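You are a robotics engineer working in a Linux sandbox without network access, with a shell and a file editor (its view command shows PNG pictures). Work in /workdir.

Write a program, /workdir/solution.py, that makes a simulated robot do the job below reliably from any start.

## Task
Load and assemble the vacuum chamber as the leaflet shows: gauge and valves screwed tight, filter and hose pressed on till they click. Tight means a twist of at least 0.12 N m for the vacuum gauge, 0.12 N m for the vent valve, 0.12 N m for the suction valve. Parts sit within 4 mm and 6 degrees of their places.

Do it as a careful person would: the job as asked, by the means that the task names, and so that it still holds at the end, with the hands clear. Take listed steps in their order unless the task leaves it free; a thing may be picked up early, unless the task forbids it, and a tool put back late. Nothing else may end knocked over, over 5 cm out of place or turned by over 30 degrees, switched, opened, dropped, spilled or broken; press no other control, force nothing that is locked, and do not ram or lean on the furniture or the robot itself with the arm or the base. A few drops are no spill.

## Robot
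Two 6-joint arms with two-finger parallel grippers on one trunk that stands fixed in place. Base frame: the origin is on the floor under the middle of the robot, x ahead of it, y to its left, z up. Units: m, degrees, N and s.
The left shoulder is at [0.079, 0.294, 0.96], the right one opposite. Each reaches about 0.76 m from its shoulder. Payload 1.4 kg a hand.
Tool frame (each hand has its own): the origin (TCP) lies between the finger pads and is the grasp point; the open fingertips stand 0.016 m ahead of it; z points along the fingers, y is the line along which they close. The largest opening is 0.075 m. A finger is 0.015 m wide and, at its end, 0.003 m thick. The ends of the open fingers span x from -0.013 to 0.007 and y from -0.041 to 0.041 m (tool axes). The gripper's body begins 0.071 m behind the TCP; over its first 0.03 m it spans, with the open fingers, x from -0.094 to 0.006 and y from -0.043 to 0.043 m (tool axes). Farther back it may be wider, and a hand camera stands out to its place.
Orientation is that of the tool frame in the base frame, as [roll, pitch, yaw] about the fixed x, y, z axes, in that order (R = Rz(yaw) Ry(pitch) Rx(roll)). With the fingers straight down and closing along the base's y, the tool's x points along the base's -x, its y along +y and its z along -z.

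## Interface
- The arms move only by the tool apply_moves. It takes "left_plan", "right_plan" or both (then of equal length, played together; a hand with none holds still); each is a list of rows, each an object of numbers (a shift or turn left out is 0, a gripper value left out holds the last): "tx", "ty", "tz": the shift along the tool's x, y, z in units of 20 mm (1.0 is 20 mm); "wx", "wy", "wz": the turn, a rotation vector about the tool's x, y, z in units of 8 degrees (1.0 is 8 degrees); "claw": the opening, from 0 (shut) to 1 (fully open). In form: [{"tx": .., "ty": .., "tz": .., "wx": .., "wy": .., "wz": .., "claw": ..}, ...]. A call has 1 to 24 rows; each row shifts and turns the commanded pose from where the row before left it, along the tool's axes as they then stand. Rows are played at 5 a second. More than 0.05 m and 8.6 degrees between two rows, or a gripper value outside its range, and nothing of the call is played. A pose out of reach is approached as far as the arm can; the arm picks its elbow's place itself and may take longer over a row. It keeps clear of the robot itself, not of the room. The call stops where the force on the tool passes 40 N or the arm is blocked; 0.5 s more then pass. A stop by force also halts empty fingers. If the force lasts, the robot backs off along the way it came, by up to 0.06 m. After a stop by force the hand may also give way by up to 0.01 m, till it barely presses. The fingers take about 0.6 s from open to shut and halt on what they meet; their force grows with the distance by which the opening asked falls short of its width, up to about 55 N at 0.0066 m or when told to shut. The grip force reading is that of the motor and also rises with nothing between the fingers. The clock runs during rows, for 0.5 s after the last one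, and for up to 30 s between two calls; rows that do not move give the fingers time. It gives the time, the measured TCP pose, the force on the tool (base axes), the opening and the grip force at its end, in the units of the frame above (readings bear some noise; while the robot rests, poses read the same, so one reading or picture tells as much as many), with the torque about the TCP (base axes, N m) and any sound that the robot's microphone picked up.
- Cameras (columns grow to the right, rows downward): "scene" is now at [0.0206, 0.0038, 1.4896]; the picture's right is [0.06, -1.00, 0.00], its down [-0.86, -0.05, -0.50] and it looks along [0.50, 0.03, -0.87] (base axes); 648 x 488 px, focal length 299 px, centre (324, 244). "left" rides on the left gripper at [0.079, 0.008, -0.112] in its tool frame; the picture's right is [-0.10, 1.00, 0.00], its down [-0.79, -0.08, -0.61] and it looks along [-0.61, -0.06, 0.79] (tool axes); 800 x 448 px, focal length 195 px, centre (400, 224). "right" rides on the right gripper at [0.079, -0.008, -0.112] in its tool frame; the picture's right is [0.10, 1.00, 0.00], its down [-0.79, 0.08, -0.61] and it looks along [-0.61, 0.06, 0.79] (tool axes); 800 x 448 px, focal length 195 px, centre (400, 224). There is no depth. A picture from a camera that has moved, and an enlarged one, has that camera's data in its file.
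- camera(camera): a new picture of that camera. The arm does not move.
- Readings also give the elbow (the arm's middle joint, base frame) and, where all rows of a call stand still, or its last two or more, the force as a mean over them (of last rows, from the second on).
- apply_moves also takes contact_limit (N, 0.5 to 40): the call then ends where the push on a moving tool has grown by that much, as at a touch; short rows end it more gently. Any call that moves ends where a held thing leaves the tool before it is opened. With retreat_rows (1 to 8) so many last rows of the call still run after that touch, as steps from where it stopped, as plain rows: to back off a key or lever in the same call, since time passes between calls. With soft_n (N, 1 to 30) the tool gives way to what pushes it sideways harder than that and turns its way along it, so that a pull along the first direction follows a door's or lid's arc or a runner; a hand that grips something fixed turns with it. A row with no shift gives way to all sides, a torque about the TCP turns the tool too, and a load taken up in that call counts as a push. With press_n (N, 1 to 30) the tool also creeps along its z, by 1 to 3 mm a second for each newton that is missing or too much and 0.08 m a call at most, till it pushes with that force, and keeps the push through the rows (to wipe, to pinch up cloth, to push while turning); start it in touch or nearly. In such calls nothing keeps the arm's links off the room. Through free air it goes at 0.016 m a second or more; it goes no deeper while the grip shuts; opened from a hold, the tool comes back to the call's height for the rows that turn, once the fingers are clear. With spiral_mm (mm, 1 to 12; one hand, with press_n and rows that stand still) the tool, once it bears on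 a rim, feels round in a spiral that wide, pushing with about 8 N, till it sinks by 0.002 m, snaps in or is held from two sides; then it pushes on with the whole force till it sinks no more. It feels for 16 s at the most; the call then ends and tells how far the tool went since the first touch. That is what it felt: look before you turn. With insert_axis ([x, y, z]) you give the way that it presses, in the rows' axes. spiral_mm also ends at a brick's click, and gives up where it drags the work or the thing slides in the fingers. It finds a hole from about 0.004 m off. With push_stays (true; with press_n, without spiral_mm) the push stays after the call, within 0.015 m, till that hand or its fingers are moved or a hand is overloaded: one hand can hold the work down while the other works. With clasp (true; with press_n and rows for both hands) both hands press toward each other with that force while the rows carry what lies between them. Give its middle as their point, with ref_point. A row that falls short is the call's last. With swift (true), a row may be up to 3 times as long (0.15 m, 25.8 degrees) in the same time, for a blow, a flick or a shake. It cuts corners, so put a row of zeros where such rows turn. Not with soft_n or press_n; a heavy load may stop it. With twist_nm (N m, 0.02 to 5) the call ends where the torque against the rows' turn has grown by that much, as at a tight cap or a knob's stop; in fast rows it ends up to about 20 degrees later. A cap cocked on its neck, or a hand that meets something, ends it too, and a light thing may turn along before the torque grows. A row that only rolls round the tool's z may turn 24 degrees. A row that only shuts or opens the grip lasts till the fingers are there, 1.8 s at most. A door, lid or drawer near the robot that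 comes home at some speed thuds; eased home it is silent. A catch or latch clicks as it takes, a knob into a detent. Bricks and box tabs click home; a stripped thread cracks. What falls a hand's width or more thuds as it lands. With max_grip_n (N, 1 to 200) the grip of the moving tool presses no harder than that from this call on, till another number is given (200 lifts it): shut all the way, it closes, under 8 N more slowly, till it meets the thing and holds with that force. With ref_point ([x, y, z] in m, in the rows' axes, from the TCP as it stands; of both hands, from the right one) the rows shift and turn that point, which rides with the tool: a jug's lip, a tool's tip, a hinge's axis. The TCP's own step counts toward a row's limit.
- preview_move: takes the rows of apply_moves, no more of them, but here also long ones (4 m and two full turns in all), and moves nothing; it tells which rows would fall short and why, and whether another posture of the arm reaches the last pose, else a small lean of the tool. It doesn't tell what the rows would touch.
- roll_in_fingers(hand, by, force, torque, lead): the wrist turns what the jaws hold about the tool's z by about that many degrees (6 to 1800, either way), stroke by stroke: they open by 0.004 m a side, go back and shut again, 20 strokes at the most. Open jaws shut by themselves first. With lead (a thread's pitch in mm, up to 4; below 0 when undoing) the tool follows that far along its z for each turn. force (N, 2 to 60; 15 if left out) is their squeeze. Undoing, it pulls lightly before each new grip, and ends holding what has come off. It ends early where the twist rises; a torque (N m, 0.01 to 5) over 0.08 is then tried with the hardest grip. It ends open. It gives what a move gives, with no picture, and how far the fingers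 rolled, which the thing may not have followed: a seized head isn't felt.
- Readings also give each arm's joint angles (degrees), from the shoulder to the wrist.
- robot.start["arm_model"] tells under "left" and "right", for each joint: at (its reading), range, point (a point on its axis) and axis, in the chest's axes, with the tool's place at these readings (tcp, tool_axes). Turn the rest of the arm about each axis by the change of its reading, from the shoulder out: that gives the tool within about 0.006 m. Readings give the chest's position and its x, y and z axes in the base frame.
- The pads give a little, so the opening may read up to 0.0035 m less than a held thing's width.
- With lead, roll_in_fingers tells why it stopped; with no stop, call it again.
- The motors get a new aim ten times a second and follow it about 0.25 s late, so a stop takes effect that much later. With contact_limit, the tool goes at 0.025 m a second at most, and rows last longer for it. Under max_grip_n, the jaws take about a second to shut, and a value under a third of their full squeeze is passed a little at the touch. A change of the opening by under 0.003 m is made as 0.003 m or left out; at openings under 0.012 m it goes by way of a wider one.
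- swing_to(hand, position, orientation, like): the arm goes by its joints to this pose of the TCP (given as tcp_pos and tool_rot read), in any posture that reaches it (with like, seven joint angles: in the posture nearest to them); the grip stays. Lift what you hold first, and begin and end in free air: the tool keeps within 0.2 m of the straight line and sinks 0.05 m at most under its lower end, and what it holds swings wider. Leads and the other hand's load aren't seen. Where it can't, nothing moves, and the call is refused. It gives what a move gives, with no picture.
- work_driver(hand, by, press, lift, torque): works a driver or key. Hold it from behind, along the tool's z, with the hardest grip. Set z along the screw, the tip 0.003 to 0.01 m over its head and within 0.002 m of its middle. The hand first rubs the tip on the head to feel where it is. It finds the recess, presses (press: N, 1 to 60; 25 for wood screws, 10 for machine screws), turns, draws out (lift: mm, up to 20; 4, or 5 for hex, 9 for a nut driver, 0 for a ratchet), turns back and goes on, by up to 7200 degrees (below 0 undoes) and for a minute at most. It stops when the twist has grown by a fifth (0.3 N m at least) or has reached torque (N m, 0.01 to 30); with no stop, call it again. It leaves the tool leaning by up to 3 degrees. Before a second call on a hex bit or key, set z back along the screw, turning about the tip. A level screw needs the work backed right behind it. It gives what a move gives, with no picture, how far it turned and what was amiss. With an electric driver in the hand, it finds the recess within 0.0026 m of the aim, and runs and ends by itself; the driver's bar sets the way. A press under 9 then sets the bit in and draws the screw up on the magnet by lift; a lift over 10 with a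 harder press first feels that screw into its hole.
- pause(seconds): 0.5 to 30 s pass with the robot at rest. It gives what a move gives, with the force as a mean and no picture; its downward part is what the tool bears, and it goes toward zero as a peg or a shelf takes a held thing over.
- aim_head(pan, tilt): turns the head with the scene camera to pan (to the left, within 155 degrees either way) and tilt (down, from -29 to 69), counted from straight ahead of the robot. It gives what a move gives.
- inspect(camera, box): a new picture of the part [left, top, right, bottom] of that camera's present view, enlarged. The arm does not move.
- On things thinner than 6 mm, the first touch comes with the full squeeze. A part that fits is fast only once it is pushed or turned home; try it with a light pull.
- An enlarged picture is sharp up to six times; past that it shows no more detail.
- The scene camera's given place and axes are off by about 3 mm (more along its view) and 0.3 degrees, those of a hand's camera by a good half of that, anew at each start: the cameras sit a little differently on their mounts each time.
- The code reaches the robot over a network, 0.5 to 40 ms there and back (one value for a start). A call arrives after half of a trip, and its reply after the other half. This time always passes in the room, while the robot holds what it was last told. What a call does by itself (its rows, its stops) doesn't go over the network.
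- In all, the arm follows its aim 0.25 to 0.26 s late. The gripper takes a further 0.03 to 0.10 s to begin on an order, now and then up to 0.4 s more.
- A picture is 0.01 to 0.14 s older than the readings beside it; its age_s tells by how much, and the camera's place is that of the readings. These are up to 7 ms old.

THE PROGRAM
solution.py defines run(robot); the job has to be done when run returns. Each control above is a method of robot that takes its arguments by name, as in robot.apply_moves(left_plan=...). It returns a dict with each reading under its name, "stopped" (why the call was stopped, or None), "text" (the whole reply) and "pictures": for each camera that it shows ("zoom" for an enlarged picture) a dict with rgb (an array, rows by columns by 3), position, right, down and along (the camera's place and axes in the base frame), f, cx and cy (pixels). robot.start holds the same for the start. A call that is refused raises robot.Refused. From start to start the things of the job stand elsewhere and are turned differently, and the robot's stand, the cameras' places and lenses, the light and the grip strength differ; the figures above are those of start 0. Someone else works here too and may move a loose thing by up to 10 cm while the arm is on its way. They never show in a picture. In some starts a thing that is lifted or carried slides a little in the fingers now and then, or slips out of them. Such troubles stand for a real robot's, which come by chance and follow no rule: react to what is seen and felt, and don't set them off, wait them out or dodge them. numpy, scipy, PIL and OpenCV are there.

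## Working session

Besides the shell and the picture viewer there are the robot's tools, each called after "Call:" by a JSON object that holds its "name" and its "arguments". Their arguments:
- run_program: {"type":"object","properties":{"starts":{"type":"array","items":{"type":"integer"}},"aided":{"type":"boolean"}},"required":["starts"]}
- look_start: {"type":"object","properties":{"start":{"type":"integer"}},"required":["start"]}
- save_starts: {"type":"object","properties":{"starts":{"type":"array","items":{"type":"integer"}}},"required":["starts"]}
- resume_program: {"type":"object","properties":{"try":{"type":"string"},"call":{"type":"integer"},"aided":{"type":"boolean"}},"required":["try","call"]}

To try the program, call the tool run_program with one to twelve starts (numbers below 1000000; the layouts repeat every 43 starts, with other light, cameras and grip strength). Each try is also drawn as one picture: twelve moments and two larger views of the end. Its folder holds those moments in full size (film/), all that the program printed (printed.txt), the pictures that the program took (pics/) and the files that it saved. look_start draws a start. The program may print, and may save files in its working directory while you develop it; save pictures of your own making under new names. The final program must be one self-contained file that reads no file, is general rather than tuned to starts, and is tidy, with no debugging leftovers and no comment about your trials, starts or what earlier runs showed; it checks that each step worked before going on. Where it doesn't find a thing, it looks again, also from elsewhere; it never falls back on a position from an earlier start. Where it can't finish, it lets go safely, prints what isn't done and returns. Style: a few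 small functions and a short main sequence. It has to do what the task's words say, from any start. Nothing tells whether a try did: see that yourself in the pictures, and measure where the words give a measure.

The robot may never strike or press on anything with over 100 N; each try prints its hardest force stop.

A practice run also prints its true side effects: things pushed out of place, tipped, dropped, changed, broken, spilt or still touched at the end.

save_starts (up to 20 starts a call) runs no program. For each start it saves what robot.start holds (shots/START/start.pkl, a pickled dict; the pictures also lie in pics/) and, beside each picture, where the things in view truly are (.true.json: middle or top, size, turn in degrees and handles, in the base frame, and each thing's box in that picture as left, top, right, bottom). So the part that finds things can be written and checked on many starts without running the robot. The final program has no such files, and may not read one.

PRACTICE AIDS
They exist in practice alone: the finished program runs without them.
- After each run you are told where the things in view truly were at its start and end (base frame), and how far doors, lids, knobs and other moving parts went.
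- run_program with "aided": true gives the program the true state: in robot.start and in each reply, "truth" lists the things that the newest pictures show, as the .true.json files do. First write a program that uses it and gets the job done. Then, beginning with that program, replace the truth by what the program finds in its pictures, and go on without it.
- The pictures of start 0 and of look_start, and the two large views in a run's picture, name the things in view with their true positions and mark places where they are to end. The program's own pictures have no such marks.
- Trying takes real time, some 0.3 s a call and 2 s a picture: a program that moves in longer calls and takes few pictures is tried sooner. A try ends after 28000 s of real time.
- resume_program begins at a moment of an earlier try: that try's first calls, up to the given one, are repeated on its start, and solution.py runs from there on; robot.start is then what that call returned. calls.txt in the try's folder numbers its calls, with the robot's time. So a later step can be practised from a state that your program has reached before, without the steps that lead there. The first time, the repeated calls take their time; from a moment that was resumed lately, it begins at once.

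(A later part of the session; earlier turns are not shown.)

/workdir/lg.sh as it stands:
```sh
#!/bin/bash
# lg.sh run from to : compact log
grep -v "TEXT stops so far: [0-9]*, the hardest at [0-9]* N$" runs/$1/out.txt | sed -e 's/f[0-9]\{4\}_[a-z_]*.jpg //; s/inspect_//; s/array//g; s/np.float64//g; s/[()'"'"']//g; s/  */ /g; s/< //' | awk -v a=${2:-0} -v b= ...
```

Call:
{"name": "run_program", "arguments": {"starts": [1,3,6,21,25,30,31,2,8,12,17,27], "aided": true}}

```text
start 1: the program ran to its end; ended at 874 s after 465 calls; force stops 0; side effects: none; picture: runs/039_start1/film.png
truly, at the start (base frame, m): chamber pot middle [0.495, 0.024, 0.782], turned -91.0 degrees; cup carrier middle [0.332, 0.242, 0.774], turned -110.0 degrees; silicone cup middle [0.306, 0.07, 0.769], turned -153.0 degrees; silicone cup middle [0.322, -0.042, 0.769], turned 91.0 degrees; rim gasket middle [0.555, 0.265, 0.747], turned -75.0 degrees; chamber lid middle [0.43, -0.188, 0.76], turned -95.0 degrees; vacuum gauge middle [0.52, -0.328, 0.76], turned -149.0 degrees; vent valve middle [0.621, -0.335, 0.756], turned 18.0 degrees; suction valve middle [0.637, -0.189, 0.755], turned 2.0 degrees; air filter middle [0.449, -0.352, 0.749], turned 134.0 degrees; hose coupler middle [0.366, 0.395, 0.751], turned 114.0 degrees; fittings holder middle [0.582, -0.224, 0.752], turned -94.0 degrees; vacuum hose middle [0.615, 0.344, 0.753]
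truly, at the end (base frame, m): chamber pot middle [0.495, 0.024, 0.782], turned -91.0 degrees; cup carrier middle [0.332, 0.242, 0.774], turned -110.0 degrees; silicone cup middle [0.306, 0.07, 0.769], turned -153.0 degrees; silicone cup middle [0.322, -0.042, 0.769], turned 91.0 degrees; rim gasket middle [0.495, 0.024, 0.821], turned -83.0 degrees; chamber lid middle [0.494, 0.024, 0.842], turned -91.0 degrees; vacuum gauge middle [0.52, -0.328, 0.76], turned -149.0 degrees; vent valve middle [0.621, -0.335, 0.756], turned 18.0 degrees; suction valve middle [0.468, 0.074, 0.87], turned 117.0 degrees; air filter middle [0.449, -0.352, 0.749], turned 134.0 degrees; hose coupler middle [0.467, 0.073, 0.902], turned -125.0 degrees; glue bottle middle [0.0, -0.92, 0.987], turned -80.0 degrees
the gasket is not seen in its place

start 3: the program ran to its end; ended at 776 s after 422 calls; force stops 0; side effects: none; picture: runs/039_start3/film.png
truly, at the start (base frame, m): chamber pot middle [0.383, 0.016, 0.782], turned -92.0 degrees; cup carrier middle [0.26, 0.235, 0.774], turned -15.0 degrees; silicone cup middle [0.238, 0.059, 0.769], turned -172.0 degrees; silicone cup middle [0.359, -0.111, 0.769], turned -172.0 degrees; rim gasket middle [0.46, 0.265, 0.747], turned -87.0 degrees; chamber lid middle [0.32, -0.299, 0.76], turned 87.0 degrees; vacuum gauge middle [0.484, -0.169, 0.78], turned -14.0 degrees; vent valve middle [0.527, 0.02, 0.75], turned -77.0 degrees; suction valve middle [0.466, -0.366, 0.767], turned -45.0 degrees; air filter middle [0.523, -0.083, 0.749], turned -164.0 degrees; hose coupler middle [0.366, 0.448, 0.751], turned -30.0 degrees; fittings holder middle [0.46, -0.237, 0.752], turned -89.0 degrees; vacuum hose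 middle [0.465, 0.344, 0.754]; leaflet middle [0.704, -0.171, 0.873], turned -80.0 degrees
truly, at the end (base frame, m): chamber pot middle [0.383, 0.016, 0.782], turned -92.0 degrees; cup carrier middle [0.26, 0.235, 0.774], turned -15.0 degrees; silicone cup middle [0.238, 0.059, 0.769], turned -172.0 degrees; silicone cup middle [0.359, -0.111, 0.769], turned -172.0 degrees; rim gasket middle [0.383, 0.016, 0.821], turned -96.0 degrees; chamber lid middle [0.384, 0.018, 0.842], turned -136.0 degrees; vacuum gauge middle [0.484, -0.169, 0.78], turned -14.0 degrees; vent valve middle [0.527, 0.02, 0.75], turned -77.0 degrees; suction valve middle [0.399, 0.073, 0.87], turned -176.0 degrees; air filter middle [0.523, -0.083, 0.749], turned -164.0 degrees; hose coupler middle [0.4, 0.071, 0.902], turned 127.0 degrees; twine middle [0.1, -0.94, 0.935], turned -90.0 degrees
the gasket does not sit right
a pose is out of the right arm's reach

start 6: the program ran to its end; ended at 886 s after 434 calls; force stops 0; side effects: none; picture: runs/039_start6/film.png
truly, at the start (base frame, m): chamber pot middle [0.389, -0.08, 0.782], turned -95.0 degrees; cup carrier middle [0.261, 0.107, 0.774], turned 85.0 degrees; silicone cup middle [0.218, -0.062, 0.769], turned -106.0 degrees; silicone cup middle [0.27, -0.214, 0.769], turned -112.0 degrees; rim gasket middle [0.454, 0.129, 0.747], turned -90.0 degrees; chamber lid middle [0.278, -0.405, 0.76], turned -41.0 degrees; vacuum gauge middle [0.521, -0.061, 0.764], turned -76.0 degrees; vent valve middle [0.525, -0.47, 0.75], turned -24.0 degrees; suction valve middle [0.54, -0.376, 0.75], turned 151.0 degrees; air filter middle [0.404, -0.4, 0.749], turned 37.0 degrees; hose coupler middle [0.2,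 0.349, 0.751], turned -121.0 degrees; vacuum hose middle [0.379, 0.203, 0.757]; fittings holder middle [0.478, -0.342, 0.752], turned -92.0 degrees; vacuum pump middle [0.646, 0.153, 0.809], turned -94.0 degrees; leaflet middle [0.717, -0.214, 0.873], turned -92.0 degrees
truly, at the end (base frame, m): chamber pot middle [0.389, -0.08, 0.782], turned -95.0 degrees; cup carrier middle [0.261, 0.106, 0.774], turned 85.0 degrees; silicone cup middle [0.218, -0.062, 0.769], turned -106.0 degrees; silicone cup middle [0.27, -0.214, 0.769], turned -112.0 degrees; rim gasket middle [0.389, -0.08, 0.821], turned -133.0 degrees; chamber lid middle [0.387, -0.079, 0.842], turned -94.0 degrees; vacuum gauge middle [0.521, -0.061, 0.764], turned -76.0 degrees; vent valve middle [0.525, -0.47, 0.75], turned -24.0 degrees; suction valve middle [0.364, -0.028, 0.87], turned 116.0 degrees; air filter middle [0.404, -0.4, 0.749], turned 37.0 degrees; hose coupler middle [0.362, -0.029, 0.902], turned 69.0 degrees; fittings holder middle [0.478, -0.342, 0.752], turned -92.0 degrees

start 21: the program ran to its end; ended at 631 s after 332 calls; force stops 0; side effects: none; picture: runs/039_start21/film.png
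truly, at the start (base frame, m): chamber pot middle [0.498, 0.028, 0.782], turned -101.0 degrees; cup carrier middle [0.386, 0.225, 0.774], turned -87.0 degrees; silicone cup middle [0.351, 0.059, 0.769], turned 55.0 degrees; silicone cup middle [0.333, -0.045, 0.769], turned -41.0 degrees; rim gasket middle [0.581, 0.233, 0.747], turned -87.0 degrees; chamber lid middle [0.4, -0.322, 0.76], turned -28.0 degrees; vacuum gauge middle [0.625, -0.212, 0.764], turned -122.0 degrees; vent valve middle [0.641, -0.132, 0.75], turned 145.0 degrees; suction valve middle [0.358, -0.165, 0.75], turned -121.0 degrees; air filter middle [0.564, -0.39, 0.749], turned -151.0 degrees; hose coupler middle [0.303, 0.354, 0.751], turned 89.0 degrees; fittings holder middle [0.57, -0.225, 0.752], turned -90.0 degrees; vacuum hose middle [0.559, 0.313, 0.752]
truly, at the end (base frame, m): chamber pot middle [0.498, 0.028, 0.782], turned -101.0 degrees; cup carrier middle [0.386, 0.225, 0.774], turned -87.0 degrees; silicone cup middle [0.351, 0.059, 0.769], turned 55.0 degrees; silicone cup middle [0.333, -0.045, 0.769], turned -41.0 degrees; rim gasket middle [0.497, 0.028, 0.821], turned -175.0 degrees; chamber lid middle [0.498, 0.028, 0.842], turned -100.0 degrees; vacuum gauge middle [0.625, -0.212, 0.764], turned -122.0 degrees; vent valve middle [0.641, -0.132, 0.75], turned 145.0 degrees; suction valve middle [0.48, 0.079, 0.87], turned 49.0 degrees; air filter middle [0.564, -0.39, 0.749], turned -151.0 degrees; hose coupler middle [0.478, 0.081, 0.902], turned -140.0 degrees; glue bottle middle [0.0, -0.92, 0.987], turned -80.0 degrees

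start 25: the program ran to its end; ended at 847 s after 421 calls; force stops 0; side effects: none; picture: runs/039_start25/film.png
truly, at the start (base frame, m): chamber pot middle [0.494, 0.091, 0.782], turned -89.0 degrees; cup carrier middle [0.382, 0.309, 0.774], turned -99.0 degrees; silicone cup middle [0.326, 0.087, 0.769], turned 100.0 degrees; silicone cup middle [0.328, -0.069, 0.769], turned 63.0 degrees; rim gasket middle [0.57, 0.29, 0.747], turned -90.0 degrees; chamber lid middle [0.409, -0.226, 0.76], turned 174.0 degrees; vacuum gauge middle [0.502, -0.076, 0.764], turned -137.0 degrees; vent valve middle [0.389, -0.057, 0.75], turned -126.0 degrees; suction valve middle [0.643, -0.237, 0.75], turned -47.0 degrees; air filter middle [0.615, 0.005, 0.749], turned 123.0 degrees; hose coupler middle [0.367, 0.59, 0.751], turned 127.0 degrees; vacuum hose middle [0.498, 0.533, 0.756]; fittings holder middle [0.564, -0.191, 0.752], turned -92.0 degrees
truly, at the end (base frame, m): chamber pot middle [0.494, 0.091, 0.782], turned -89.0 degrees; cup carrier middle [0.382, 0.309, 0.774], turned -99.0 degrees; silicone cup middle [0.326, 0.087, 0.769], turned 100.0 degrees; silicone cup middle [0.328, -0.069, 0.769], turned 63.0 degrees; rim gasket middle [0.493, 0.091, 0.821], turned -157.0 degrees; chamber lid middle [0.492, 0.091, 0.842], turned -87.0 degrees; vacuum gauge middle [0.502, -0.076, 0.764], turned -137.0 degrees; vent valve middle [0.389, -0.057, 0.75], turned -126.0 degrees; suction valve middle [0.463, 0.137, 0.87], turned 63.0 degrees; air filter middle [0.615, 0.005, 0.749], turned 123.0 degrees; hose coupler middle [0.461, 0.138, 0.902], turned -141.0 degrees; glue bottle middle [0.0, -0.87, 0.987], turned -80.0 degrees

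start 30: the program ran to its end; ended at 776 s after 380 calls; force stops 0; side effects: none; picture: runs/039_start30/film.png
truly, at the start (base frame, m): chamber pot middle [0.425, 0.088, 0.782], turned -86.0 degrees; cup carrier middle [0.321, 0.281, 0.774], turned 97.0 degrees; silicone cup middle [0.253, 0.088, 0.769], turned -10.0 degrees; silicone cup middle [0.273, 0.014, 0.769], turned -111.0 degrees; rim gasket middle [0.525, 0.319, 0.747], turned -85.0 degrees; chamber lid middle [0.37, -0.116, 0.76], turned -90.0 degrees; vacuum gauge middle [0.564, -0.193, 0.764], turned 96.0 degrees; vent valve middle [0.56, 0.136, 0.75], turned 98.0 degrees; suction valve middle [0.403, -0.331, 0.75], turned -128.0 degrees; air filter middle [0.584, -0.304, 0.749], turned -90.0 degrees; hose coupler middle [0.332, 0.407, 0.751], turned 91.0 degrees; fittings holder middle [0.52, -0.156, 0.752], turned -89.0 degrees; vacuum hose middle [0.561, 0.385, 0.753]; leaflet middle [0.738, -0.121, 0.873], turned -94.0 degrees
truly, at the end (base frame, m): chamber pot middle [0.425, 0.088, 0.782], turned -86.0 degrees; cup carrier middle [0.321, 0.281, 0.774], turned 97.0 degrees; silicone cup middle [0.253, 0.088, 0.769], turned -10.0 degrees; silicone cup middle [0.273, 0.014, 0.769], turned -111.0 degrees; rim gasket middle [0.425, 0.089, 0.821], turned -81.0 degrees; chamber lid middle [0.424, 0.088, 0.842], turned -84.0 degrees; vacuum gauge middle [0.564, -0.193, 0.764], turned 96.0 degrees; vent valve middle [0.56, 0.136, 0.75], turned 98.0 degrees; suction valve middle [0.393, 0.135, 0.87], turned 130.0 degrees; air filter middle [0.584, -0.304, 0.749], turned -90.0 degrees; hose coupler middle [0.393, 0.135, 0.904], turned -138.0 degrees; twine middle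 [0.15, -0.89, 0.935], turned -90.0 degrees; glue bottle middle [-0.05, -0.87, 0.987], turned -80.0 degrees
the coupler does not click home
the fingers missed the coupler
no hand can get at the coupler
no hand can get at the coupler
no hand can get at the coupler
no hand can get at the coupler

start 31: the program ran to its end; ended at 1016 s after 500 calls; force stops 0; side effects: none; picture: runs/039_start31/film.png
truly, at the start (base frame, m): chamber pot middle [0.375, -0.085, 0.782], turned -90.0 degrees; cup carrier middle [0.261, 0.137, 0.774], turned -71.0 degrees; silicone cup middle [0.217, -0.121, 0.769], turned -77.0 degrees; silicone cup middle [0.229, -0.208, 0.769], turned 114.0 degrees; rim gasket middle [0.494, 0.117, 0.747], turned -89.0 degrees; chamber lid middle [0.325, -0.393, 0.76], turned -172.0 degrees; vacuum gauge middle [0.494, -0.349, 0.78], turned 61.0 degrees; vent valve middle [0.538, -0.159, 0.75], turned 158.0 degrees; suction valve middle [0.529, -0.067, 0.75], turned -6.0 degrees; hose coupler middle [0.252, 0.007, 0.751], turned 163.0 degrees; vacuum hose middle [0.385, 0.069, 0.759]; fittings holder middle [0.47, -0.325, 0.752], turned -90.0 degrees; leaflet middle [0.695, -0.264, 0.873], turned -93.0 degrees
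truly, at the end (base frame, m): chamber pot middle [0.375, -0.085, 0.782], turned -90.0 degrees; cup carrier middle [0.539, 0.165, 0.774], turned -73.0 degrees; silicone cup middle [0.217, -0.121, 0.769], turned -77.0 degrees; silicone cup middle [0.229, -0.208, 0.769], turned 114.0 degrees; rim gasket middle [0.376, -0.086, 0.821], turned 180.0 degrees; chamber lid middle [0.376, -0.086, 0.842], turned -90.0 degrees; vacuum gauge middle [0.494, -0.349, 0.78], turned 61.0 degrees; vent valve middle [0.538, -0.159, 0.75], turned 158.0 degrees; suction valve middle [0.35, -0.036, 0.87], turned 138.0 degrees; air filter middle [0.48, -0.106, 0.749], turned 128.0 degrees; hose coupler middle [0.383, -0.013, 0.85], turned 165.0 degrees
the suction valve is not where it was
a pose is out of the right arm's reach
the coupler does not click home
the coupler is not where it was
no hand can get at the coupler

start 2: the program ran to its end; ended at 781 s after 389 calls; force stops 1, the hardest at 40 N; side effects: none; picture: runs/039_start2/film.png
truly, at the start (base frame, m): chamber pot middle [0.364, -0.063, 0.782], turned -89.0 degrees; cup carrier middle [0.284, 0.14, 0.774], turned 97.0 degrees; silicone cup middle [0.205, -0.038, 0.769], turned -68.0 degrees; silicone cup middle [0.322, -0.205, 0.769], turned -72.0 degrees; rim gasket middle [0.479, 0.156, 0.747], turned -91.0 degrees; chamber lid middle [0.292, -0.354, 0.76], turned -10.0 degrees; vacuum gauge middle [0.593, -0.16, 0.764], turned -107.0 degrees; vent valve middle [0.435, -0.481, 0.75], turned -102.0 degrees; suction valve middle [0.514, -0.07, 0.75], turned 99.0 degrees; air filter middle [0.543, -0.409, 0.749], turned 104.0 degrees; hose coupler middle [0.346, 0.3, 0.757], turned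 101.0 degrees; fittings holder middle [0.466, -0.325, 0.752], turned -95.0 degrees; leaflet middle [0.72, -0.203, 0.873], turned -84.0 degrees; vacuum hose middle [0.549, 0.285, 0.753]
truly, at the end (base frame, m): chamber pot middle [0.365, -0.063, 0.782], turned -89.0 degrees; cup carrier middle [0.284, 0.14, 0.774], turned 97.0 degrees; silicone cup middle [0.205, -0.038, 0.769], turned -68.0 degrees; silicone cup middle [0.322, -0.205, 0.769], turned -72.0 degrees; rim gasket middle [0.365, -0.064, 0.821], turned -31.0 degrees; chamber lid middle [0.365, -0.063, 0.842], turned -88.0 degrees; vacuum gauge middle [0.593, -0.16, 0.764], turned -107.0 degrees; vent valve middle [0.435, -0.481, 0.75], turned -102.0 degrees; suction valve middle [0.336, -0.015, 0.87], turned 141.0 degrees; air filter middle [0.543, -0.409, 0.749], turned 104.0 degrees; hose coupler middle [0.346, 0.301, 0.757], turned 105.0 degrees; vacuum hose middle [0.549, 0.285, 0.753]; vacuum pump middle [0.709, 0.112, 0.809], turned -89.0 degrees; fittings holder middle [0.466, -0.325, 0.752], turned -95.0 degrees
the fingers missed the coupler
the fingers missed the coupler
the fingers missed the coupler
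the fingers missed the coupler
the fingers missed the coupler
the fingers missed the coupler

start 8: the program ran to its end; ended at 476 s after 195 calls; force stops 0; side effects: none; picture: runs/039_start8/film.png
truly, at the start (base frame, m): chamber pot middle [0.475, 0.015, 0.782], turned -90.0 degrees; cup carrier middle [0.329, 0.262, 0.774], turned 103.0 degrees; silicone cup middle [0.607, -0.035, 0.769], turned 55.0 degrees; silicone cup middle [0.593, 0.051, 0.769], turned -89.0 degrees; rim gasket middle [0.562, 0.269, 0.747], turned -78.0 degrees; chamber lid middle [0.361, -0.223, 0.76], turned -80.0 degrees; vacuum gauge middle [0.481, -0.373, 0.764], turned -124.0 degrees; vent valve middle [0.572, -0.39, 0.75], turned 168.0 degrees; suction valve middle [0.525, -0.102, 0.75], turned 125.0 degrees; air filter middle [0.634, -0.31, 0.749], turned 153.0 degrees; hose coupler middle [0.494, 0.493, 0.751], turned 103.0 degrees; fittings holder middle [0.589, -0.227, 0.752], turned -88.0 degrees
truly, at the end (base frame, m): chamber pot middle [0.475, 0.015, 0.782], turned -90.0 degrees; cup carrier middle [0.475, 0.016, 0.78], turned 90.0 degrees; silicone cup middle [0.475, 0.059, 0.779], turned 56.0 degrees; silicone cup middle [0.593, 0.051, 0.769], turned -89.0 degrees; rim gasket middle [0.562, 0.269, 0.747], turned -78.0 degrees; chamber lid middle [0.361, -0.223, 0.76], turned -80.0 degrees; vacuum gauge middle [0.481, -0.373, 0.764], turned -124.0 degrees; vent valve middle [0.572, -0.39, 0.75], turned 168.0 degrees; suction valve middle [0.525, -0.102, 0.75], turned 125.0 degrees; air filter middle [0.634, -0.31, 0.749], turned 153.0 degrees; hose coupler middle [0.494, 0.493, 0.751], turned 103.0 degrees; leaflet middle [0.815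, -0.104, 0.873], turned -93.0 degrees; fittings holder middle [0.589, -0.227, 0.752], turned -88.0 degrees; vacuum pump middle [0.839, 0.222, 0.809], turned -93.0 degrees; vacuum hose middle [0.66, 0.426, 0.754]; glue bottle middle [0.0, -0.92, 0.987], turned -80.0 degrees
the first cup is not where it was
the second cup is not where it was
the second cup is not where it was
the second cup is not where it was
the second cup is not where it was
the second cup is not where it was

start 12: the program ran to its end; ended at 323 s after 143 calls; force stops 0; side effects: none; picture: runs/039_start12/film.png
truly, at the start (base frame, m): chamber pot middle [0.452, 0.119, 0.782], turned -95.0 degrees; cup carrier middle [0.372, 0.365, 0.774], turned -86.0 degrees; silicone cup middle [0.264, 0.233, 0.769], turned -144.0 degrees; silicone cup middle [0.301, 0.015, 0.769], turned 162.0 degrees; rim gasket middle [0.59, 0.376, 0.747], turned -88.0 degrees; chamber lid middle [0.39, -0.126, 0.76], turned -90.0 degrees; vacuum gauge middle [0.602, 0.126, 0.764], turned -43.0 degrees; vent valve middle [0.451, -0.271, 0.75], turned -139.0 degrees; suction valve middle [0.536, -0.309, 0.752], turned -102.0 degrees; air filter middle [0.591, -0.249, 0.749], turned -106.0 degrees; hose coupler middle [0.433, 0.612, 0.751], turned -166.0 degrees; vacuum hose middle [0.525, 0.447, 0.756]; fittings holder middle [0.535, -0.149, 0.752], turned -89.0 degrees
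truly, at the end (base frame, m): chamber pot middle [0.452, 0.119, 0.782], turned -95.0 degrees; cup carrier middle [0.454, 0.119, 0.78], turned -95.0 degrees; silicone cup middle [0.458, 0.16, 0.779], turned 40.0 degrees; silicone cup middle [0.451, 0.077, 0.779], turned 18.0 degrees; rim gasket middle [0.59, 0.376, 0.747], turned -88.0 degrees; chamber lid middle [0.39, -0.126, 0.76], turned -90.0 degrees; vacuum gauge middle [0.373, 0.299, 0.764], turned -31.0 degrees; vent valve middle [0.451, -0.271, 0.75], turned -139.0 degrees; suction valve middle [0.536, -0.309, 0.752], turned -102.0 degrees; air filter middle [0.591, -0.249, 0.749], turned -106.0 degrees; hose coupler middle [0.433, 0.612, 0.751], turned -166.0 degrees; twine middle [0.2, -0.84, 0.935], turned -90.0 degrees; glue bottle middle [0.0, -0.82, 0.987], turned -80.0 degrees; vacuum hose middle [0.525, 0.447, 0.756]; pot lid middle [0.0, -0.96, 0.959], turned -90.0 degrees; bead pot middle [0.0, -0.96, 0.931], turned -90.0 degrees

start 17: the program ran to its end; ended at 498 s after 183 calls; force stops 0; side effects: none; picture: runs/039_start17/film.png
truly, at the start (base frame, m): chamber pot middle [0.471, 0.045, 0.782], turned -86.0 degrees; cup carrier middle [0.391, 0.237, 0.774], turned -88.0 degrees; silicone cup middle [0.325, 0.076, 0.769], turned 97.0 degrees; silicone cup middle [0.299, -0.002, 0.769], turned 48.0 degrees; rim gasket middle [0.57, 0.24, 0.747], turned -90.0 degrees; chamber lid middle [0.339, -0.229, 0.76], turned -20.0 degrees; vacuum gauge middle [0.511, -0.123, 0.764], turned -179.0 degrees; vent valve middle [0.358, -0.079, 0.75], turned -5.0 degrees; suction valve middle [0.595, 0.032, 0.75], turned 161.0 degrees; air filter middle [0.545, -0.382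, 0.749], turned -166.0 degrees; hose coupler middle [0.293, 0.356, 0.751], turned 121.0 degrees; vacuum hose middle [0.564, 0.304, 0.752]; fittings holder middle [0.57, -0.225, 0.752], turned -90.0 degrees; vacuum pump middle [0.729, 0.17, 0.809], turned -92.0 degrees
truly, at the end (base frame, m): chamber pot middle [0.414, 0.076, 0.782], turned -73.0 degrees; cup carrier middle [0.414, 0.077, 0.78], turned -73.0 degrees; silicone cup middle [0.4, 0.117, 0.779], turned 46.0 degrees; silicone cup middle [0.427, 0.037, 0.779], turned -94.0 degrees; rim gasket middle [0.57, 0.24, 0.747], turned -90.0 degrees; chamber lid middle [0.339, -0.229, 0.76], turned -20.0 degrees; vacuum gauge middle [0.511, -0.123, 0.764], turned -179.0 degrees; vent valve middle [0.358, -0.079, 0.75], turned -5.0 degrees; suction valve middle [0.595, 0.032, 0.75], turned 161.0 degrees; air filter middle [0.545, -0.382, 0.749], turned -166.0 degrees; hose coupler middle [0.294, 0.355, 0.751], turned 120.0 degrees; glue bottle middle [0.0, -0.92, 0.987], turned -80.0 degrees
the carrier is not where it was

start 27: the program ran to its end; ended at 458 s after 181 calls; force stops 0; side effects: none; picture: runs/039_start27/film.png
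truly, at the start (base frame, m): chamber pot middle [0.465, 0.048, 0.782], turned -95.0 degrees; cup carrier middle [0.367, 0.253, 0.774], turned -82.0 degrees; silicone cup middle [0.327, 0.041, 0.769], turned 114.0 degrees; silicone cup middle [0.382, -0.09, 0.769], turned -144.0 degrees; rim gasket middle [0.589, 0.258, 0.747], turned -96.0 degrees; chamber lid middle [0.354, -0.269, 0.76], turned -51.0 degrees; vacuum gauge middle [0.458, -0.107, 0.764], turned -83.0 degrees; vent valve middle [0.313, -0.11, 0.75], turned 24.0 degrees; suction valve middle [0.574, 0.013, 0.75], turned -71.0 degrees; air filter middle [0.504, -0.306, 0.757], turned 176.0 degrees; hose coupler middle [0.342, 0.476, 0.751], turned 89.0 degrees; fittings holder middle [0.544, -0.217, 0.752], turned -88.0 degrees
truly, at the end (base frame, m): chamber pot middle [0.466, 0.115, 0.782], turned -94.0 degrees; cup carrier middle [0.468, 0.114, 0.78], turned -96.0 degrees; silicone cup middle [0.464, 0.073, 0.779], turned -23.0 degrees; silicone cup middle [0.472, 0.156, 0.779], turned 177.0 degrees; rim gasket middle [0.589, 0.258, 0.747], turned -96.0 degrees; chamber lid middle [0.354, -0.269, 0.76], turned -51.0 degrees; vacuum gauge middle [0.458, -0.107, 0.764], turned -83.0 degrees; vent valve middle [0.313, -0.11, 0.75], turned 24.0 degrees; suction valve middle [0.574, 0.013, 0.75], turned -71.0 degrees; air filter middle [0.504, -0.306, 0.757], turned 176.0 degrees; hose coupler middle [0.342, 0.476, 0.751], turned 89.0 degrees; glue bottle middle [0.0, -0.92, 0.987], turned -80.0 degrees
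the first cup is not where it was
```

```bash
cd /workdir; cat lq.sh; for s in 3 30; do echo == $s; grep -n "DONE\|MISHAP\|TROUBLE\|FWD" runs/039_start$s/out.txt | cut -c1-170; done
```

```text
#!/bin/bash
W=${W:-170} ./lg.sh $@ | sed -e 's/, 0\.0\b//g; s/TEXT.*: the force.*/STOP/; s/ tilt 0\/0,//' | grep -v "TEXT stops so far: [0-9]*$\|TypeError\|search $\|> pick\|> approach\|> clear_hands\|> stand_on"
== 3
8:[39 71s] FWD suction valve cpu 63
10:[39 71s] FWD coupler cpu 63
12:[39 71s] FWD suction valve cpu 63
74:[113 206s] MISHAP the gasket does not sit right do_stage/attempt/attempt/fit_gasket/seat
101:[153 288s] DONE gasket cpu 108
103:[153 288s] FWD coupler cpu 108
125:[182 341s] DONE lid cpu 114
131:[193 348s]   TROUBLE in approach a pose is out of the right arm's reach
133:[193 348s]  TROUBLE in start_thread a pose is out of the right arm's reach
134:[193 348s] MISHAP a pose is out of the right arm's reach do_stage/attempt/attempt/screw_on/start_thread/bring/fetch/approach/hover/travel
195:[362 674s] DONE suction valve cpu 206
235:[420 771s] DONE coupler cpu 215
== 30
8:[39 70s] FWD suction valve cpu 60
10:[39 70s] FWD coupler cpu 60
12:[39 70s] FWD suction valve cpu 60
31:[61 134s] DONE gasket cpu 64
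33:[61 134s] FWD coupler cpu 64
52:[87 188s] DONE lid cpu 73
99:[241 439s] DONE suction valve cpu 118
147:[324 603s] MISHAP the coupler does not click home do_stage/attempt/attempt/press_on
154:[334 608s]  TROUBLE in approach no hand can take the coupler toward its place
158:[339 654s]   TROUBLE in move_roughly the fingers missed the coupler
159:[339 654s]  TROUBLE in shift_aside the fingers missed the coupler
160:[339 654s] MISHAP the fingers missed the coupler do_stage/attempt/attempt/shift_aside/move_roughly
168:[352 663s]  TROUBLE in approach no hand can take the coupler toward its place
171:[352 663s]  TROUBLE in shift_aside no hand can get at the coupler
172:[352 663s] MISHAP no hand can get at the coupler do_stage/attempt/attempt/shift_aside
179:[361 663s]  TROUBLE in approach no hand can take the coupler toward its place
182:[361 663s]  TROUBLE in shift_aside no hand can get at the coupler
183:[361 663s] MISHAP no hand can get at the coupler do_stage/attempt/attempt/shift_aside
190:[370 663s]  TROUBLE in approach no hand can take the coupler toward its place
193:[370 663s]  TROUBLE in shift_aside no hand can get at the coupler
194:[370 663s] MISHAP no hand can get at the coupler do_stage/attempt/attempt/shift_aside
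201:[379 663s]  TROUBLE in approach no hand can take the coupler toward its place
204:[379 663s]  TROUBLE in shift_aside no hand can get at the coupler
205:[379 663s] MISHAP no hand can get at the coupler do_stage/attempt/attempt/shift_aside
```

```bash
cd /workdir && for s in 1 3 6 21 25 30 31; do echo == $s; grep  "press \|heard\|press_down\|push_home" runs/039_start$s/out.txt | cut -c1-130; done
```

```text
== 1
[450 843s] > press_down coupler lid left
[457 863s]  > push_home left
[458 864s]   press 3 off [-6.4  0.1  1.7] deg 0.9 F [-3.0, 1.6, 8.5] w 0.0 None
[459 865s]   press 7 off [-5.6  1.3  0.7] deg 1.4 F [-3.8, 2.0, 11.6] w 0.0 None
[460 866s]   TEXT heard: snap
[460 866s]   press 11 off [-6.9  1.1 -1.5] deg 1.4 F [-2.5, 0.4, 18.5] w 0.0 None
== 3
[402 739s] > press_down coupler lid left
[408 754s]  > push_home left
[409 756s]   press 3 off [-6.9  4.2  0.9] deg 1.7 F [-0.4, 0.0, 9.8] w 0.0 None
[415 766s]  > push_home left
[416 767s]   press 3 off [-5.   3.6  0.9] deg 1.4 F [0.4, -0.3, 10.0] w 0.0 None
[417 769s]   TEXT heard: snap
[417 769s]   press 7 off [-6.1  4.  -1.2] deg 1.6 F [0.8, 1.1, 13.3] w 0.0 None
== 6
[418 850s] > press_down coupler lid left
[426 874s]  > push_home left
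[427 875s]   press 3 off [-2.   5.5  2. ] deg 1.2 F [0.4, -0.3, 9.2] w 0.0 None
[428 876s]   press 7 off [-3.1  5.2  0.6] deg 1.5 F [-1.7, 2.1, 13.1] w 0.0 None
[429 877s]   TEXT heard: snap
[429 877s]   press 11 off [-2.7  7.5 -1.6] deg 1.6 F [-1.8, 1.3, 20.7] w 0.0 None
== 21
[317 602s] > press_down coupler lid left
[323 619s]  > push_home left
[324 620s]   press 3 off [-3.8 -0.5  1.5] deg 1.3 F [0.2, -0.4, 8.8] w 0.0 None
[325 621s]   press 7 off [-4.5  0.   0.6] deg 1.2 F [-0.3, -0.7, 11.4] w 0.0 None
[326 622s]   press 11 off [-6.6  0.4 -2.3] deg 1.7 F [-2.2, 0.6, 19.8] w 0.0 None
[327 623s]   TEXT heard: snap
[327 623s]   press 15 off [-4.8  1.7 -3.1] deg 1.7 F [-2.9, 0.2, 20.8] w 0.0 None
== 25
[405 813s] > press_down coupler lid left
[413 836s]  > push_home left
[414 838s]   press 3 off [-2.5  2.5  2.9] deg 0.8 F [1.5, 0.4, 10.9] w 0.0 None
[415 839s]   press 7 off [-2.6  2.4  1.8] deg 0.9 F [-1.4, 1.5, 13.9] w 0.0 None
[416 840s]   TEXT heard: snap
[416 840s]   press 11 off [-3.7  2.7  0. ] deg 0.8 F [0.3, 1.2, 18.7] w 0.0 None
== 30
[304 564s] > press_down coupler lid left
[311 583s]  > push_home left
[312 585s]   press 3 off [-5.7  0.2  3.7] deg 1.5 F [0.7, -0.2, 10.0] w 0.0 None
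[313 586s]   press 7 off [-7.8  2.3  1.9] deg 2.0 F [-0.8, 0.8, 12.8] w 0.0 None
[319 596s]  > push_home left
[320 598s]   press 3 off [-5.4 -1.4  3.7] deg 1.1 F [1.4, -1.8, 10.5] w 0.0 None
[321 599s]   press 7 off [-5.7 -1.   2.4] deg 1.2 F [-0.7, 0.1, 13.8] w 0.0 None
[322 600s]   press 11 off [-7.5 -0.1  0.7] deg 1.9 F [-1.6, 0.5, 20.2] w 0.0 None
== 31
[415 836s] > press_down coupler lid right
[422 856s]  > push_home right
[423 858s]   press 3 off [ -5.5  -5.1 -11.8] deg 2.5 F [0.3, -0.6, 1.3] w 0.0 None
[432 878s]  > push_home right
[433 880s]   press 3 off [ -4.3  -4.4 -13.2] deg 2.5 F [-3.1, -1.7, 0.3] w 0.0 None
[434 881s]   press 7 off [ -6.8  -9.1 -21.3] deg 4.3 F [-0.6, -0.4, -0.4] w 0.0 None
```

```bash
cd /workdir && cat q1.py; W=190 ./lq.sh 039_start30 280 340; python q1.py 039_start30 296 326 left lid coupler
```

```text
import sys; sys.path.insert(0,'src')
import dev, numpy as np
L=dev.load('runs/'+sys.argv[1]); a,b=int(sys.argv[2]),int(sys.argv[3]); h=sys.argv[4]; names=sys.argv[5:]
for c in L[a:b]:
    n,k,r=c['call'],c['args'],c['reply']
    k=' '.join('%s'%((len(v),round(v[-1].get('claw',-1),2)),) if x.endswith('plan') else '%s=%s'%(x[:5],v) for x,v in k.items() if x not in('box','position','orientation','like'))
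    if n in('inspect','camera'):
        T=[(t['name'][-5:],(np.array(t['centre'])*1000).round().astype(int).tolist(),t['yaw'],t['tilt']) for t in r.get('truth') or [] if any(x in t['name'] for x in names)]
        if T: print(c['n'],*T)
        continue
    print(c['n'],k,np.round(np.array(r[h+'_tcp_pos'])*1000),np.round(r[h+'_tool_rot']),'w',r[h+'_width'],'q',np.delete(r[h+'_joint angles'],2).round(),'F',np.round(r[h+'_wrist_force']),r.get('stopped') or '')
[280 531s] load left [0.78], [ 1.6 -7.5 6.7] tilt 1/2, w 20.7
[281 531s] chamber left lid [0.68], [-1.4 -2.8 28.4] yaw -84.9/-84.0, rel [-50.6 -36.2 98.2]
[282 531s] place left lid foot [-2.1 -8.2 98.3] true [ -0.8 -6.8 100.1]
[286 542s] load left [0.79], [ 2.5 -7. 6.4] tilt 0/1, w 20.7
[287 542s] chamber left lid [0.65], [-0.8 -1.8 28.5] yaw -84.7/-84.0, rel [-47.6 -28.7 89.9]
[288 542s] place left lid foot [ 0.7 -0.7 90. ] true [ 1.7 0.2 92.2]
[291 550s] load left [0.8], [ 2.3 -8.6 6. ] tilt 0/1, w 20.7
[292 550s] chamber left lid [0.66], [-1.3 -3.2 28.1] yaw -84.9/-84.0, rel [-49.3 -27.5 88.9]
[293 550s] place left lid foot [-0.8 0.6 89. ] true [-0.1 1.2 91.2]
[297 556s] load left [0.79], [ 1. -9.3 6.4] tilt 1/2, w 20.7
[298 556s] chamber left lid [0.6], [-1.7 -2.7 27.7] yaw -84.4/-84.0, rel [-48.9 -28.3 64.7]
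[299 556s] place left lid foot [-0.2 -0.3 64.8] true [-0.4 0.6 66.2]
[299 556s] > let_go left
[304 564s] > press_down coupler lid left
[306 569s] chamber left lid [0.55, 0.6, 0.6], [-2.5 3.1 20.6] yaw -84.5/-84.0, None
[309 576s] chamber left lid [0.51, 0.57, 0.61], [-4. 1.2 20. ] yaw -84.8/-84.0, None
[311 583s] > push_home left
[312 585s] press 3 off [-5.7 0.2 3.7] deg 1.5 F [0.7, -0.2, 10.0] w 0.0 None
[313 586s] press 7 off [-7.8 2.3 1.9] deg 2.0 F [-0.8, 0.8, 12.8] w 0.0 None
[316 588s] chamber left lid [0.52, 0.62, 0.64], [-3.2 3.6 20.9] yaw -84.8/-84.0, None
[318 592s] chamber left lid [0.54, 0.38, 0.55], [-3.1 1.8 20. ] yaw -84.4/-84.0, None
[319 596s] > push_home left
[320 598s] press 3 off [-5.4 -1.4 3.7] deg 1.1 F [1.4, -1.8, 10.5] w 0.0 None
[321 599s] press 7 off [-5.7 -1. 2.4] deg 1.2 F [-0.7, 0.1, 13.8] w 0.0 None
[322 600s] press 11 off [-7.5 -0.1 0.7] deg 1.9 F [-1.6, 0.5, 20.2] w 0.0 None
[324 603s] MISHAP the coupler does not click home do_stage/attempt/attempt/press_on
[334 608s] search vent valve 0.29 [250.1 567. 4.3] tilt 95/91
[334 608s] survey carr 4 pump ? leaf 12 firs 3 seco 3 pot 3 hold 2 gaug 36 vent 5 filt 2 coup 214
[334 608s] STATE 334 coupler
[334 608s] TROUBLE in approach no hand can take the coupler toward its place
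[334 608s] > shift_aside coupler
[334 608s] > move_roughly
[339 654s] TROUBLE in move_roughly the fingers missed the coupler
[339 654s] TROUBLE in shift_aside the fingers missed the coupler
[339 654s] MISHAP the fingers missed the coupler do_stage/attempt/attempt/shift_aside/move_roughly
[339 654s] > let_go left
296 (1, -1) [376. 123. 913.] [170. -61.  38.] w 0.0207 q [ 57.  21. 129.  18. 151. -99.] F [ 1.  2. -0.] 
297 ('r lid', [424, 88, 842], -84.0, 0) ('upler', [392, 134, 904], -154.0, 2)
298 ('r lid', [424, 88, 842], -84.0, 0) ('upler', [392, 134, 904], -154.0, 2)
299 ('r lid', [424, 88, 842], -84.0, 0) ('upler', [392, 134, 904], -154.0, 2)
300 (1, -1) [375. 123. 912.] [169. -61.  39.] w 0.0207 q [ 57.  21. 129.  18. 151. -98.] F [2. 3. 1.] 
301 (2, 0.34) max_g=200 [375. 122. 912.] [169. -61.  39.] w 0.0258 q [ 57.  21. 129.  18. 151. -98.] F [-0.  2.  0.] 
302 (2, 0.44) max_g=200 [374. 121. 910.] [170. -61.  38.] w 0.0329 q [ 57.  22. 128.  18. 151. -98.] F [1. 2. 0.] 
303 (10, -1) [338.  99. 914.] [170. -61.  38.] w 0.0329 q [ 65.  24. 123.  35. 151. -82.] F [0. 2. 1.] 
304 (6, -1) [337.  98. 973.] [171. -61.  37.] w 0.0329 q [ 65.  16. 117.  50. 151. -81.] F [ 1.  0. -2.] 
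305 (19, 0.0) [391. 124. 984.] [177.  18.  91.] w 0.0 q [ 27.  16.  84.  68.  75. -60.] F [1. 0. 1.] 
306 ('r lid', [424, 88, 842], -84.0, 0) ('upler', [393, 135, 904], -147.0, 8)
307 (15, -1) [388. 132. 958.] [177.  19.  92.] w 0.0 q [ 26.  15.  91.  62.  75. -60.] F [ 0. -1.  1.] 
308 (15, -1) [391. 133. 959.] [178.  19.  92.] w 0.0 q [ 26.  16.  90.  63.  74. -61.] F [-2.  2. -1.] 
309 ('r lid', [424, 88, 842], -84.0, 0) ('upler', [393, 135, 904], -147.0, 8)
310 (15, -1) [390. 132. 945.] [178.  19.  92.] w 0.0 q [ 26.  16.  93.  60.  74. -60.] F [ 0.  0. -0.] 
311 (15, -1) [390. 133. 950.] [178.  19.  92.] w 0.0 q [ 26.  16.  93.  60.  74. -61.] F [-1.  0.  1.] 
312 (6, -1) [384. 133. 938.] [179.  19.  92.] w 0.0 q [ 26.  16.  95.  59.  74. -60.] F [ 1. -0. 10.] 
313 (3, -1) [382. 135. 936.] [180.  18.  93.] w 0.0 q [ 26.  16.  95.  60.  74. -60.] F [-1.  1. 13.] 
314 (1, -1) [382. 135. 940.] [179.  19.  92.] w 0.0 q [ 26.  16.  95.  60.  74. -60.] F [-1. -1.  1.] 
315 (5, -1) [383. 136. 984.] [179.  19.  92.] w 0.0 q [ 26.  15.  86.  69.  74. -61.] F [-3.  1. -2.] 
316 ('r lid', [424, 88, 842], -84.0, 0) ('upler', [393, 135, 904], -141.0, 7)
317 (15, -1) [391. 134. 961.] [178.  19.  92.] w 0.0 q [ 25.  16.  90.  63.  74. -61.] F [-0. -0.  1.] 
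318 ('r lid', [424, 88, 842], -84.0, 0) ('upler', [393, 135, 904], -141.0, 7)
319 (15, -1) [390. 133. 949.] [178.  19.  92.] w 0.0 q [ 26.  16.  93.  60.  74. -60.] F [-2.  0. -0.] 
320 (5, -1) [385. 131. 938.] [179.  19.  92.] w 0.0 q [ 26.  16.  95.  58.  74. -60.] F [ 1. -2. 10.] 
321 (3, -1) [384. 132. 937.] [179.  19.  92.] w 0.0 q [ 26.  16.  95.  58.  74. -60.] F [-1.  0. 14.] 
322 (3, -1) [383. 133. 935.] [180.  19.  93.] w 0.0 q [ 26.  16.  95.  59.  74. -60.] F [-2.  0. 20.] 
323 (2, -1) [384. 130. 939.] [179.  20.  92.] w 0.0 q [ 26.  16.  95.  59.  73. -60.] F [-2.  1.  1.] 
324 (5, -1) [383. 131. 980.] [179.  20.  92.] w 0.0 q [ 26.  15.  87.  68.  73. -60.] F [-0.  1. -0.] 
325 (23, -1) [180. 561. 994.] [-180.   15. -116.] w 0.0 q [-65.  -0. 101.  65.  90.  -1.] F [-0.  2. -1.] 
```

```bash
cd /workdir && W=190 ./lq.sh 039_start31 360 500 | head -120
```

```text
[363 732s] > let_go left
[378 749s] search filter 0.29 [ 12.4 -228.8 16.5] tilt 116/92
[378 749s] survey carr 5 pump ? leaf 13 firs 3 seco 2 pot 6 hold 2 gaug 13 vent 4 filt 229 coup 5
[381 783s] part right coupler [0.62], [ 3.7 -0.3 -1.2] tilt 89/90
[384 792s] part right coupler [0.54], [ 4.6 -0.2 -1.4] tilt 90/90
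[384 792s] home_in True
[384 792s] approach coupler right [558. 35. 757.] pitch 40 yaw 79 cost 4.1 open 46 hold [-0.3 6.9 9.8] -> right [340. -38. 902.] pitch -50 yaw 142
[388 798s] load right [0.68], [ 4.8 -2.5 1.4] tilt 90/90, w 20.5
[390 805s] > line_up right lid
[391 805s] load right [0.8], [3.2 3.9 4. ] tilt 1/1, w 20.5
[392 805s] chamber right lid [0.6], [-0.6 -2. 23.2] yaw -90.2/-90.0, rel [-47.3 -31. 109.6]
[393 805s] place right lid foot [ 1.4 -2.8 109.4] true [ 1.6 -2.2 109.1]
[397 817s] load right [0.8], [2.3 4.3 3.5] w 20.5
[398 817s] chamber right lid [0.61], [-1.4 -1.3 23.3] yaw -90.2/-90.0, rel [-47.8 -27.2 90.2]
[399 817s] place right lid foot [ 0.7 1. 89.9] true [ 0.6 1.8 89.2]
[402 824s] load right [0.8], [2. 4.5 4. ] tilt 0/1, w 20.5
[403 824s] chamber right lid [0.61], [-1.3 -1.2 23.7] yaw -90.1/-90.0, rel [-47.9 -28.5 89.3]
[404 824s] place right lid foot [ 0.6 -0.4 89.3] true [ 0.6 0.9 89.2]
[408 830s] load right [0.76], [2.7 4.2 4.8] tilt 1/1, w 20.6
[409 830s] chamber right lid [0.58], [-1.9 -0.3 24.1] yaw -90.0/-90.0, rel [-48.3 -28. 71.8]
[410 830s] place right lid foot [ 0. 0.2 71. ] true [-0.5 1. 71.2]
[410 830s] > let_go right
[415 836s] > press_down coupler lid right
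[417 842s] chamber right lid [0.64], [ 0. -3.5 21.1] yaw -90.3/-90.0, None
[420 849s] chamber right lid [0.65], [-0.8 -3.2 21.2] yaw -90.2/-90.0, None
[422 856s] > push_home right
[423 858s] press 3 off [ -5.5 -5.1 -11.8] deg 2.5 F [0.3, -0.6, 1.3] w 0.0 None
[426 860s] chamber right lid [0.66], [-0.8 -2.4 21.7] yaw -90.2/-90.0, None
[429 868s] chamber right lid [0.64], [-1. -3.4 21.2] yaw -90.3/-90.0, None
[432 878s] > push_home right
[433 880s] press 3 off [ -4.3 -4.4 -13.2] deg 2.5 F [-3.1, -1.7, 0.3] w 0.0 None
[434 881s] press 7 off [ -6.8 -9.1 -21.3] deg 4.3 F [-0.6, -0.4, -0.4] w 0.0 None
[436 884s] MISHAP the coupler does not click home do_stage/attempt/attempt/press_on
[446 889s] search filter 0.31 [362.7 36.6 3.5] tilt 110/92
[446 889s] search coupler 0.27 [275.9 15.3 -91. ] tilt 92/88
[446 889s] survey carr 5 pump ? leaf 13 firs 3 seco 2 pot 5 hold 2 gaug 13 vent 4 filt 364 coup 37
[446 889s] STATE 446 coupler
[448 924s] TROUBLE in part the coupler is not where it was
[448 924s] part right coupler [0.11], [-31.3 -19.8 63.8] tilt 1/88
[448 924s] TROUBLE in approach the coupler is not where it was
[448 924s] MISHAP the coupler is not where it was do_stage/attempt/attempt/press_on/bring/fetch/approach/part
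[458 930s] search filter 0.30 [ 12.7 -228.4 16.1] tilt 114/92
[458 930s] search coupler 0.00 none
[458 930s] survey carr 5 pump ? leaf 13 firs 3 seco 2 pot 5 hold 2 gaug 13 vent 4 filt 228 coup ---
[458 930s] STATE 458 coupler
[458 930s] > look_from left
[466 965s] search coupler 0.40 [327. -6.2 -94.5] tilt 88/88
[466 965s] > look_from right
[476 977s] search coupler 0.40 [327. -6.2 -94.5] tilt 88/88
[476 977s] > look_from left
[487 986s] search coupler 0.40 [327. -6.2 -94.5] tilt 88/88
[487 986s] > look_from right
[498 999s] search coupler 0.56 [ -8.4 -32.4 10.9] tilt 73/88
[498 999s] TROUBLE in approach no hand can take the coupler toward its place
[498 999s] > shift_aside coupler
[498 999s] TROUBLE in shift_aside no hand can get at the coupler
[498 999s] MISHAP no hand can get at the coupler do_stage/attempt/attempt/shift_aside
[499 1015s] CAP
[499 1015s] cpu 383
[500 1015s] END chamber pot [0. 0. 0.] -90.0 0
[500 1015s] END cup carrier [164. 250. -8.] -73.0 0
[500 1015s] END silicone cup [-158. -36. -13.] -77.0 0
[500 1015s] END silicone cup [-146. -123. -13.] 114.0 0
[500 1015s] END rim gasket [ 1. -1. 39.] 180.0 0
[500 1015s] END chamber lid [ 1. -1. 60.] -90.0 0
[500 1015s] END vacuum gauge [ 119. -264. -2.] 61.0 0
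[500 1015s] END vent valve [163. -74. -32.] 158.0 91
[500 1015s] END suction valve [-25. 49. 88.] 138.0 0
[500 1015s] END air filter [105. -21. -33.] 128.0 92
[500 1015s] END hose coupler [ 8. 72. 68.] 165.0 88
```

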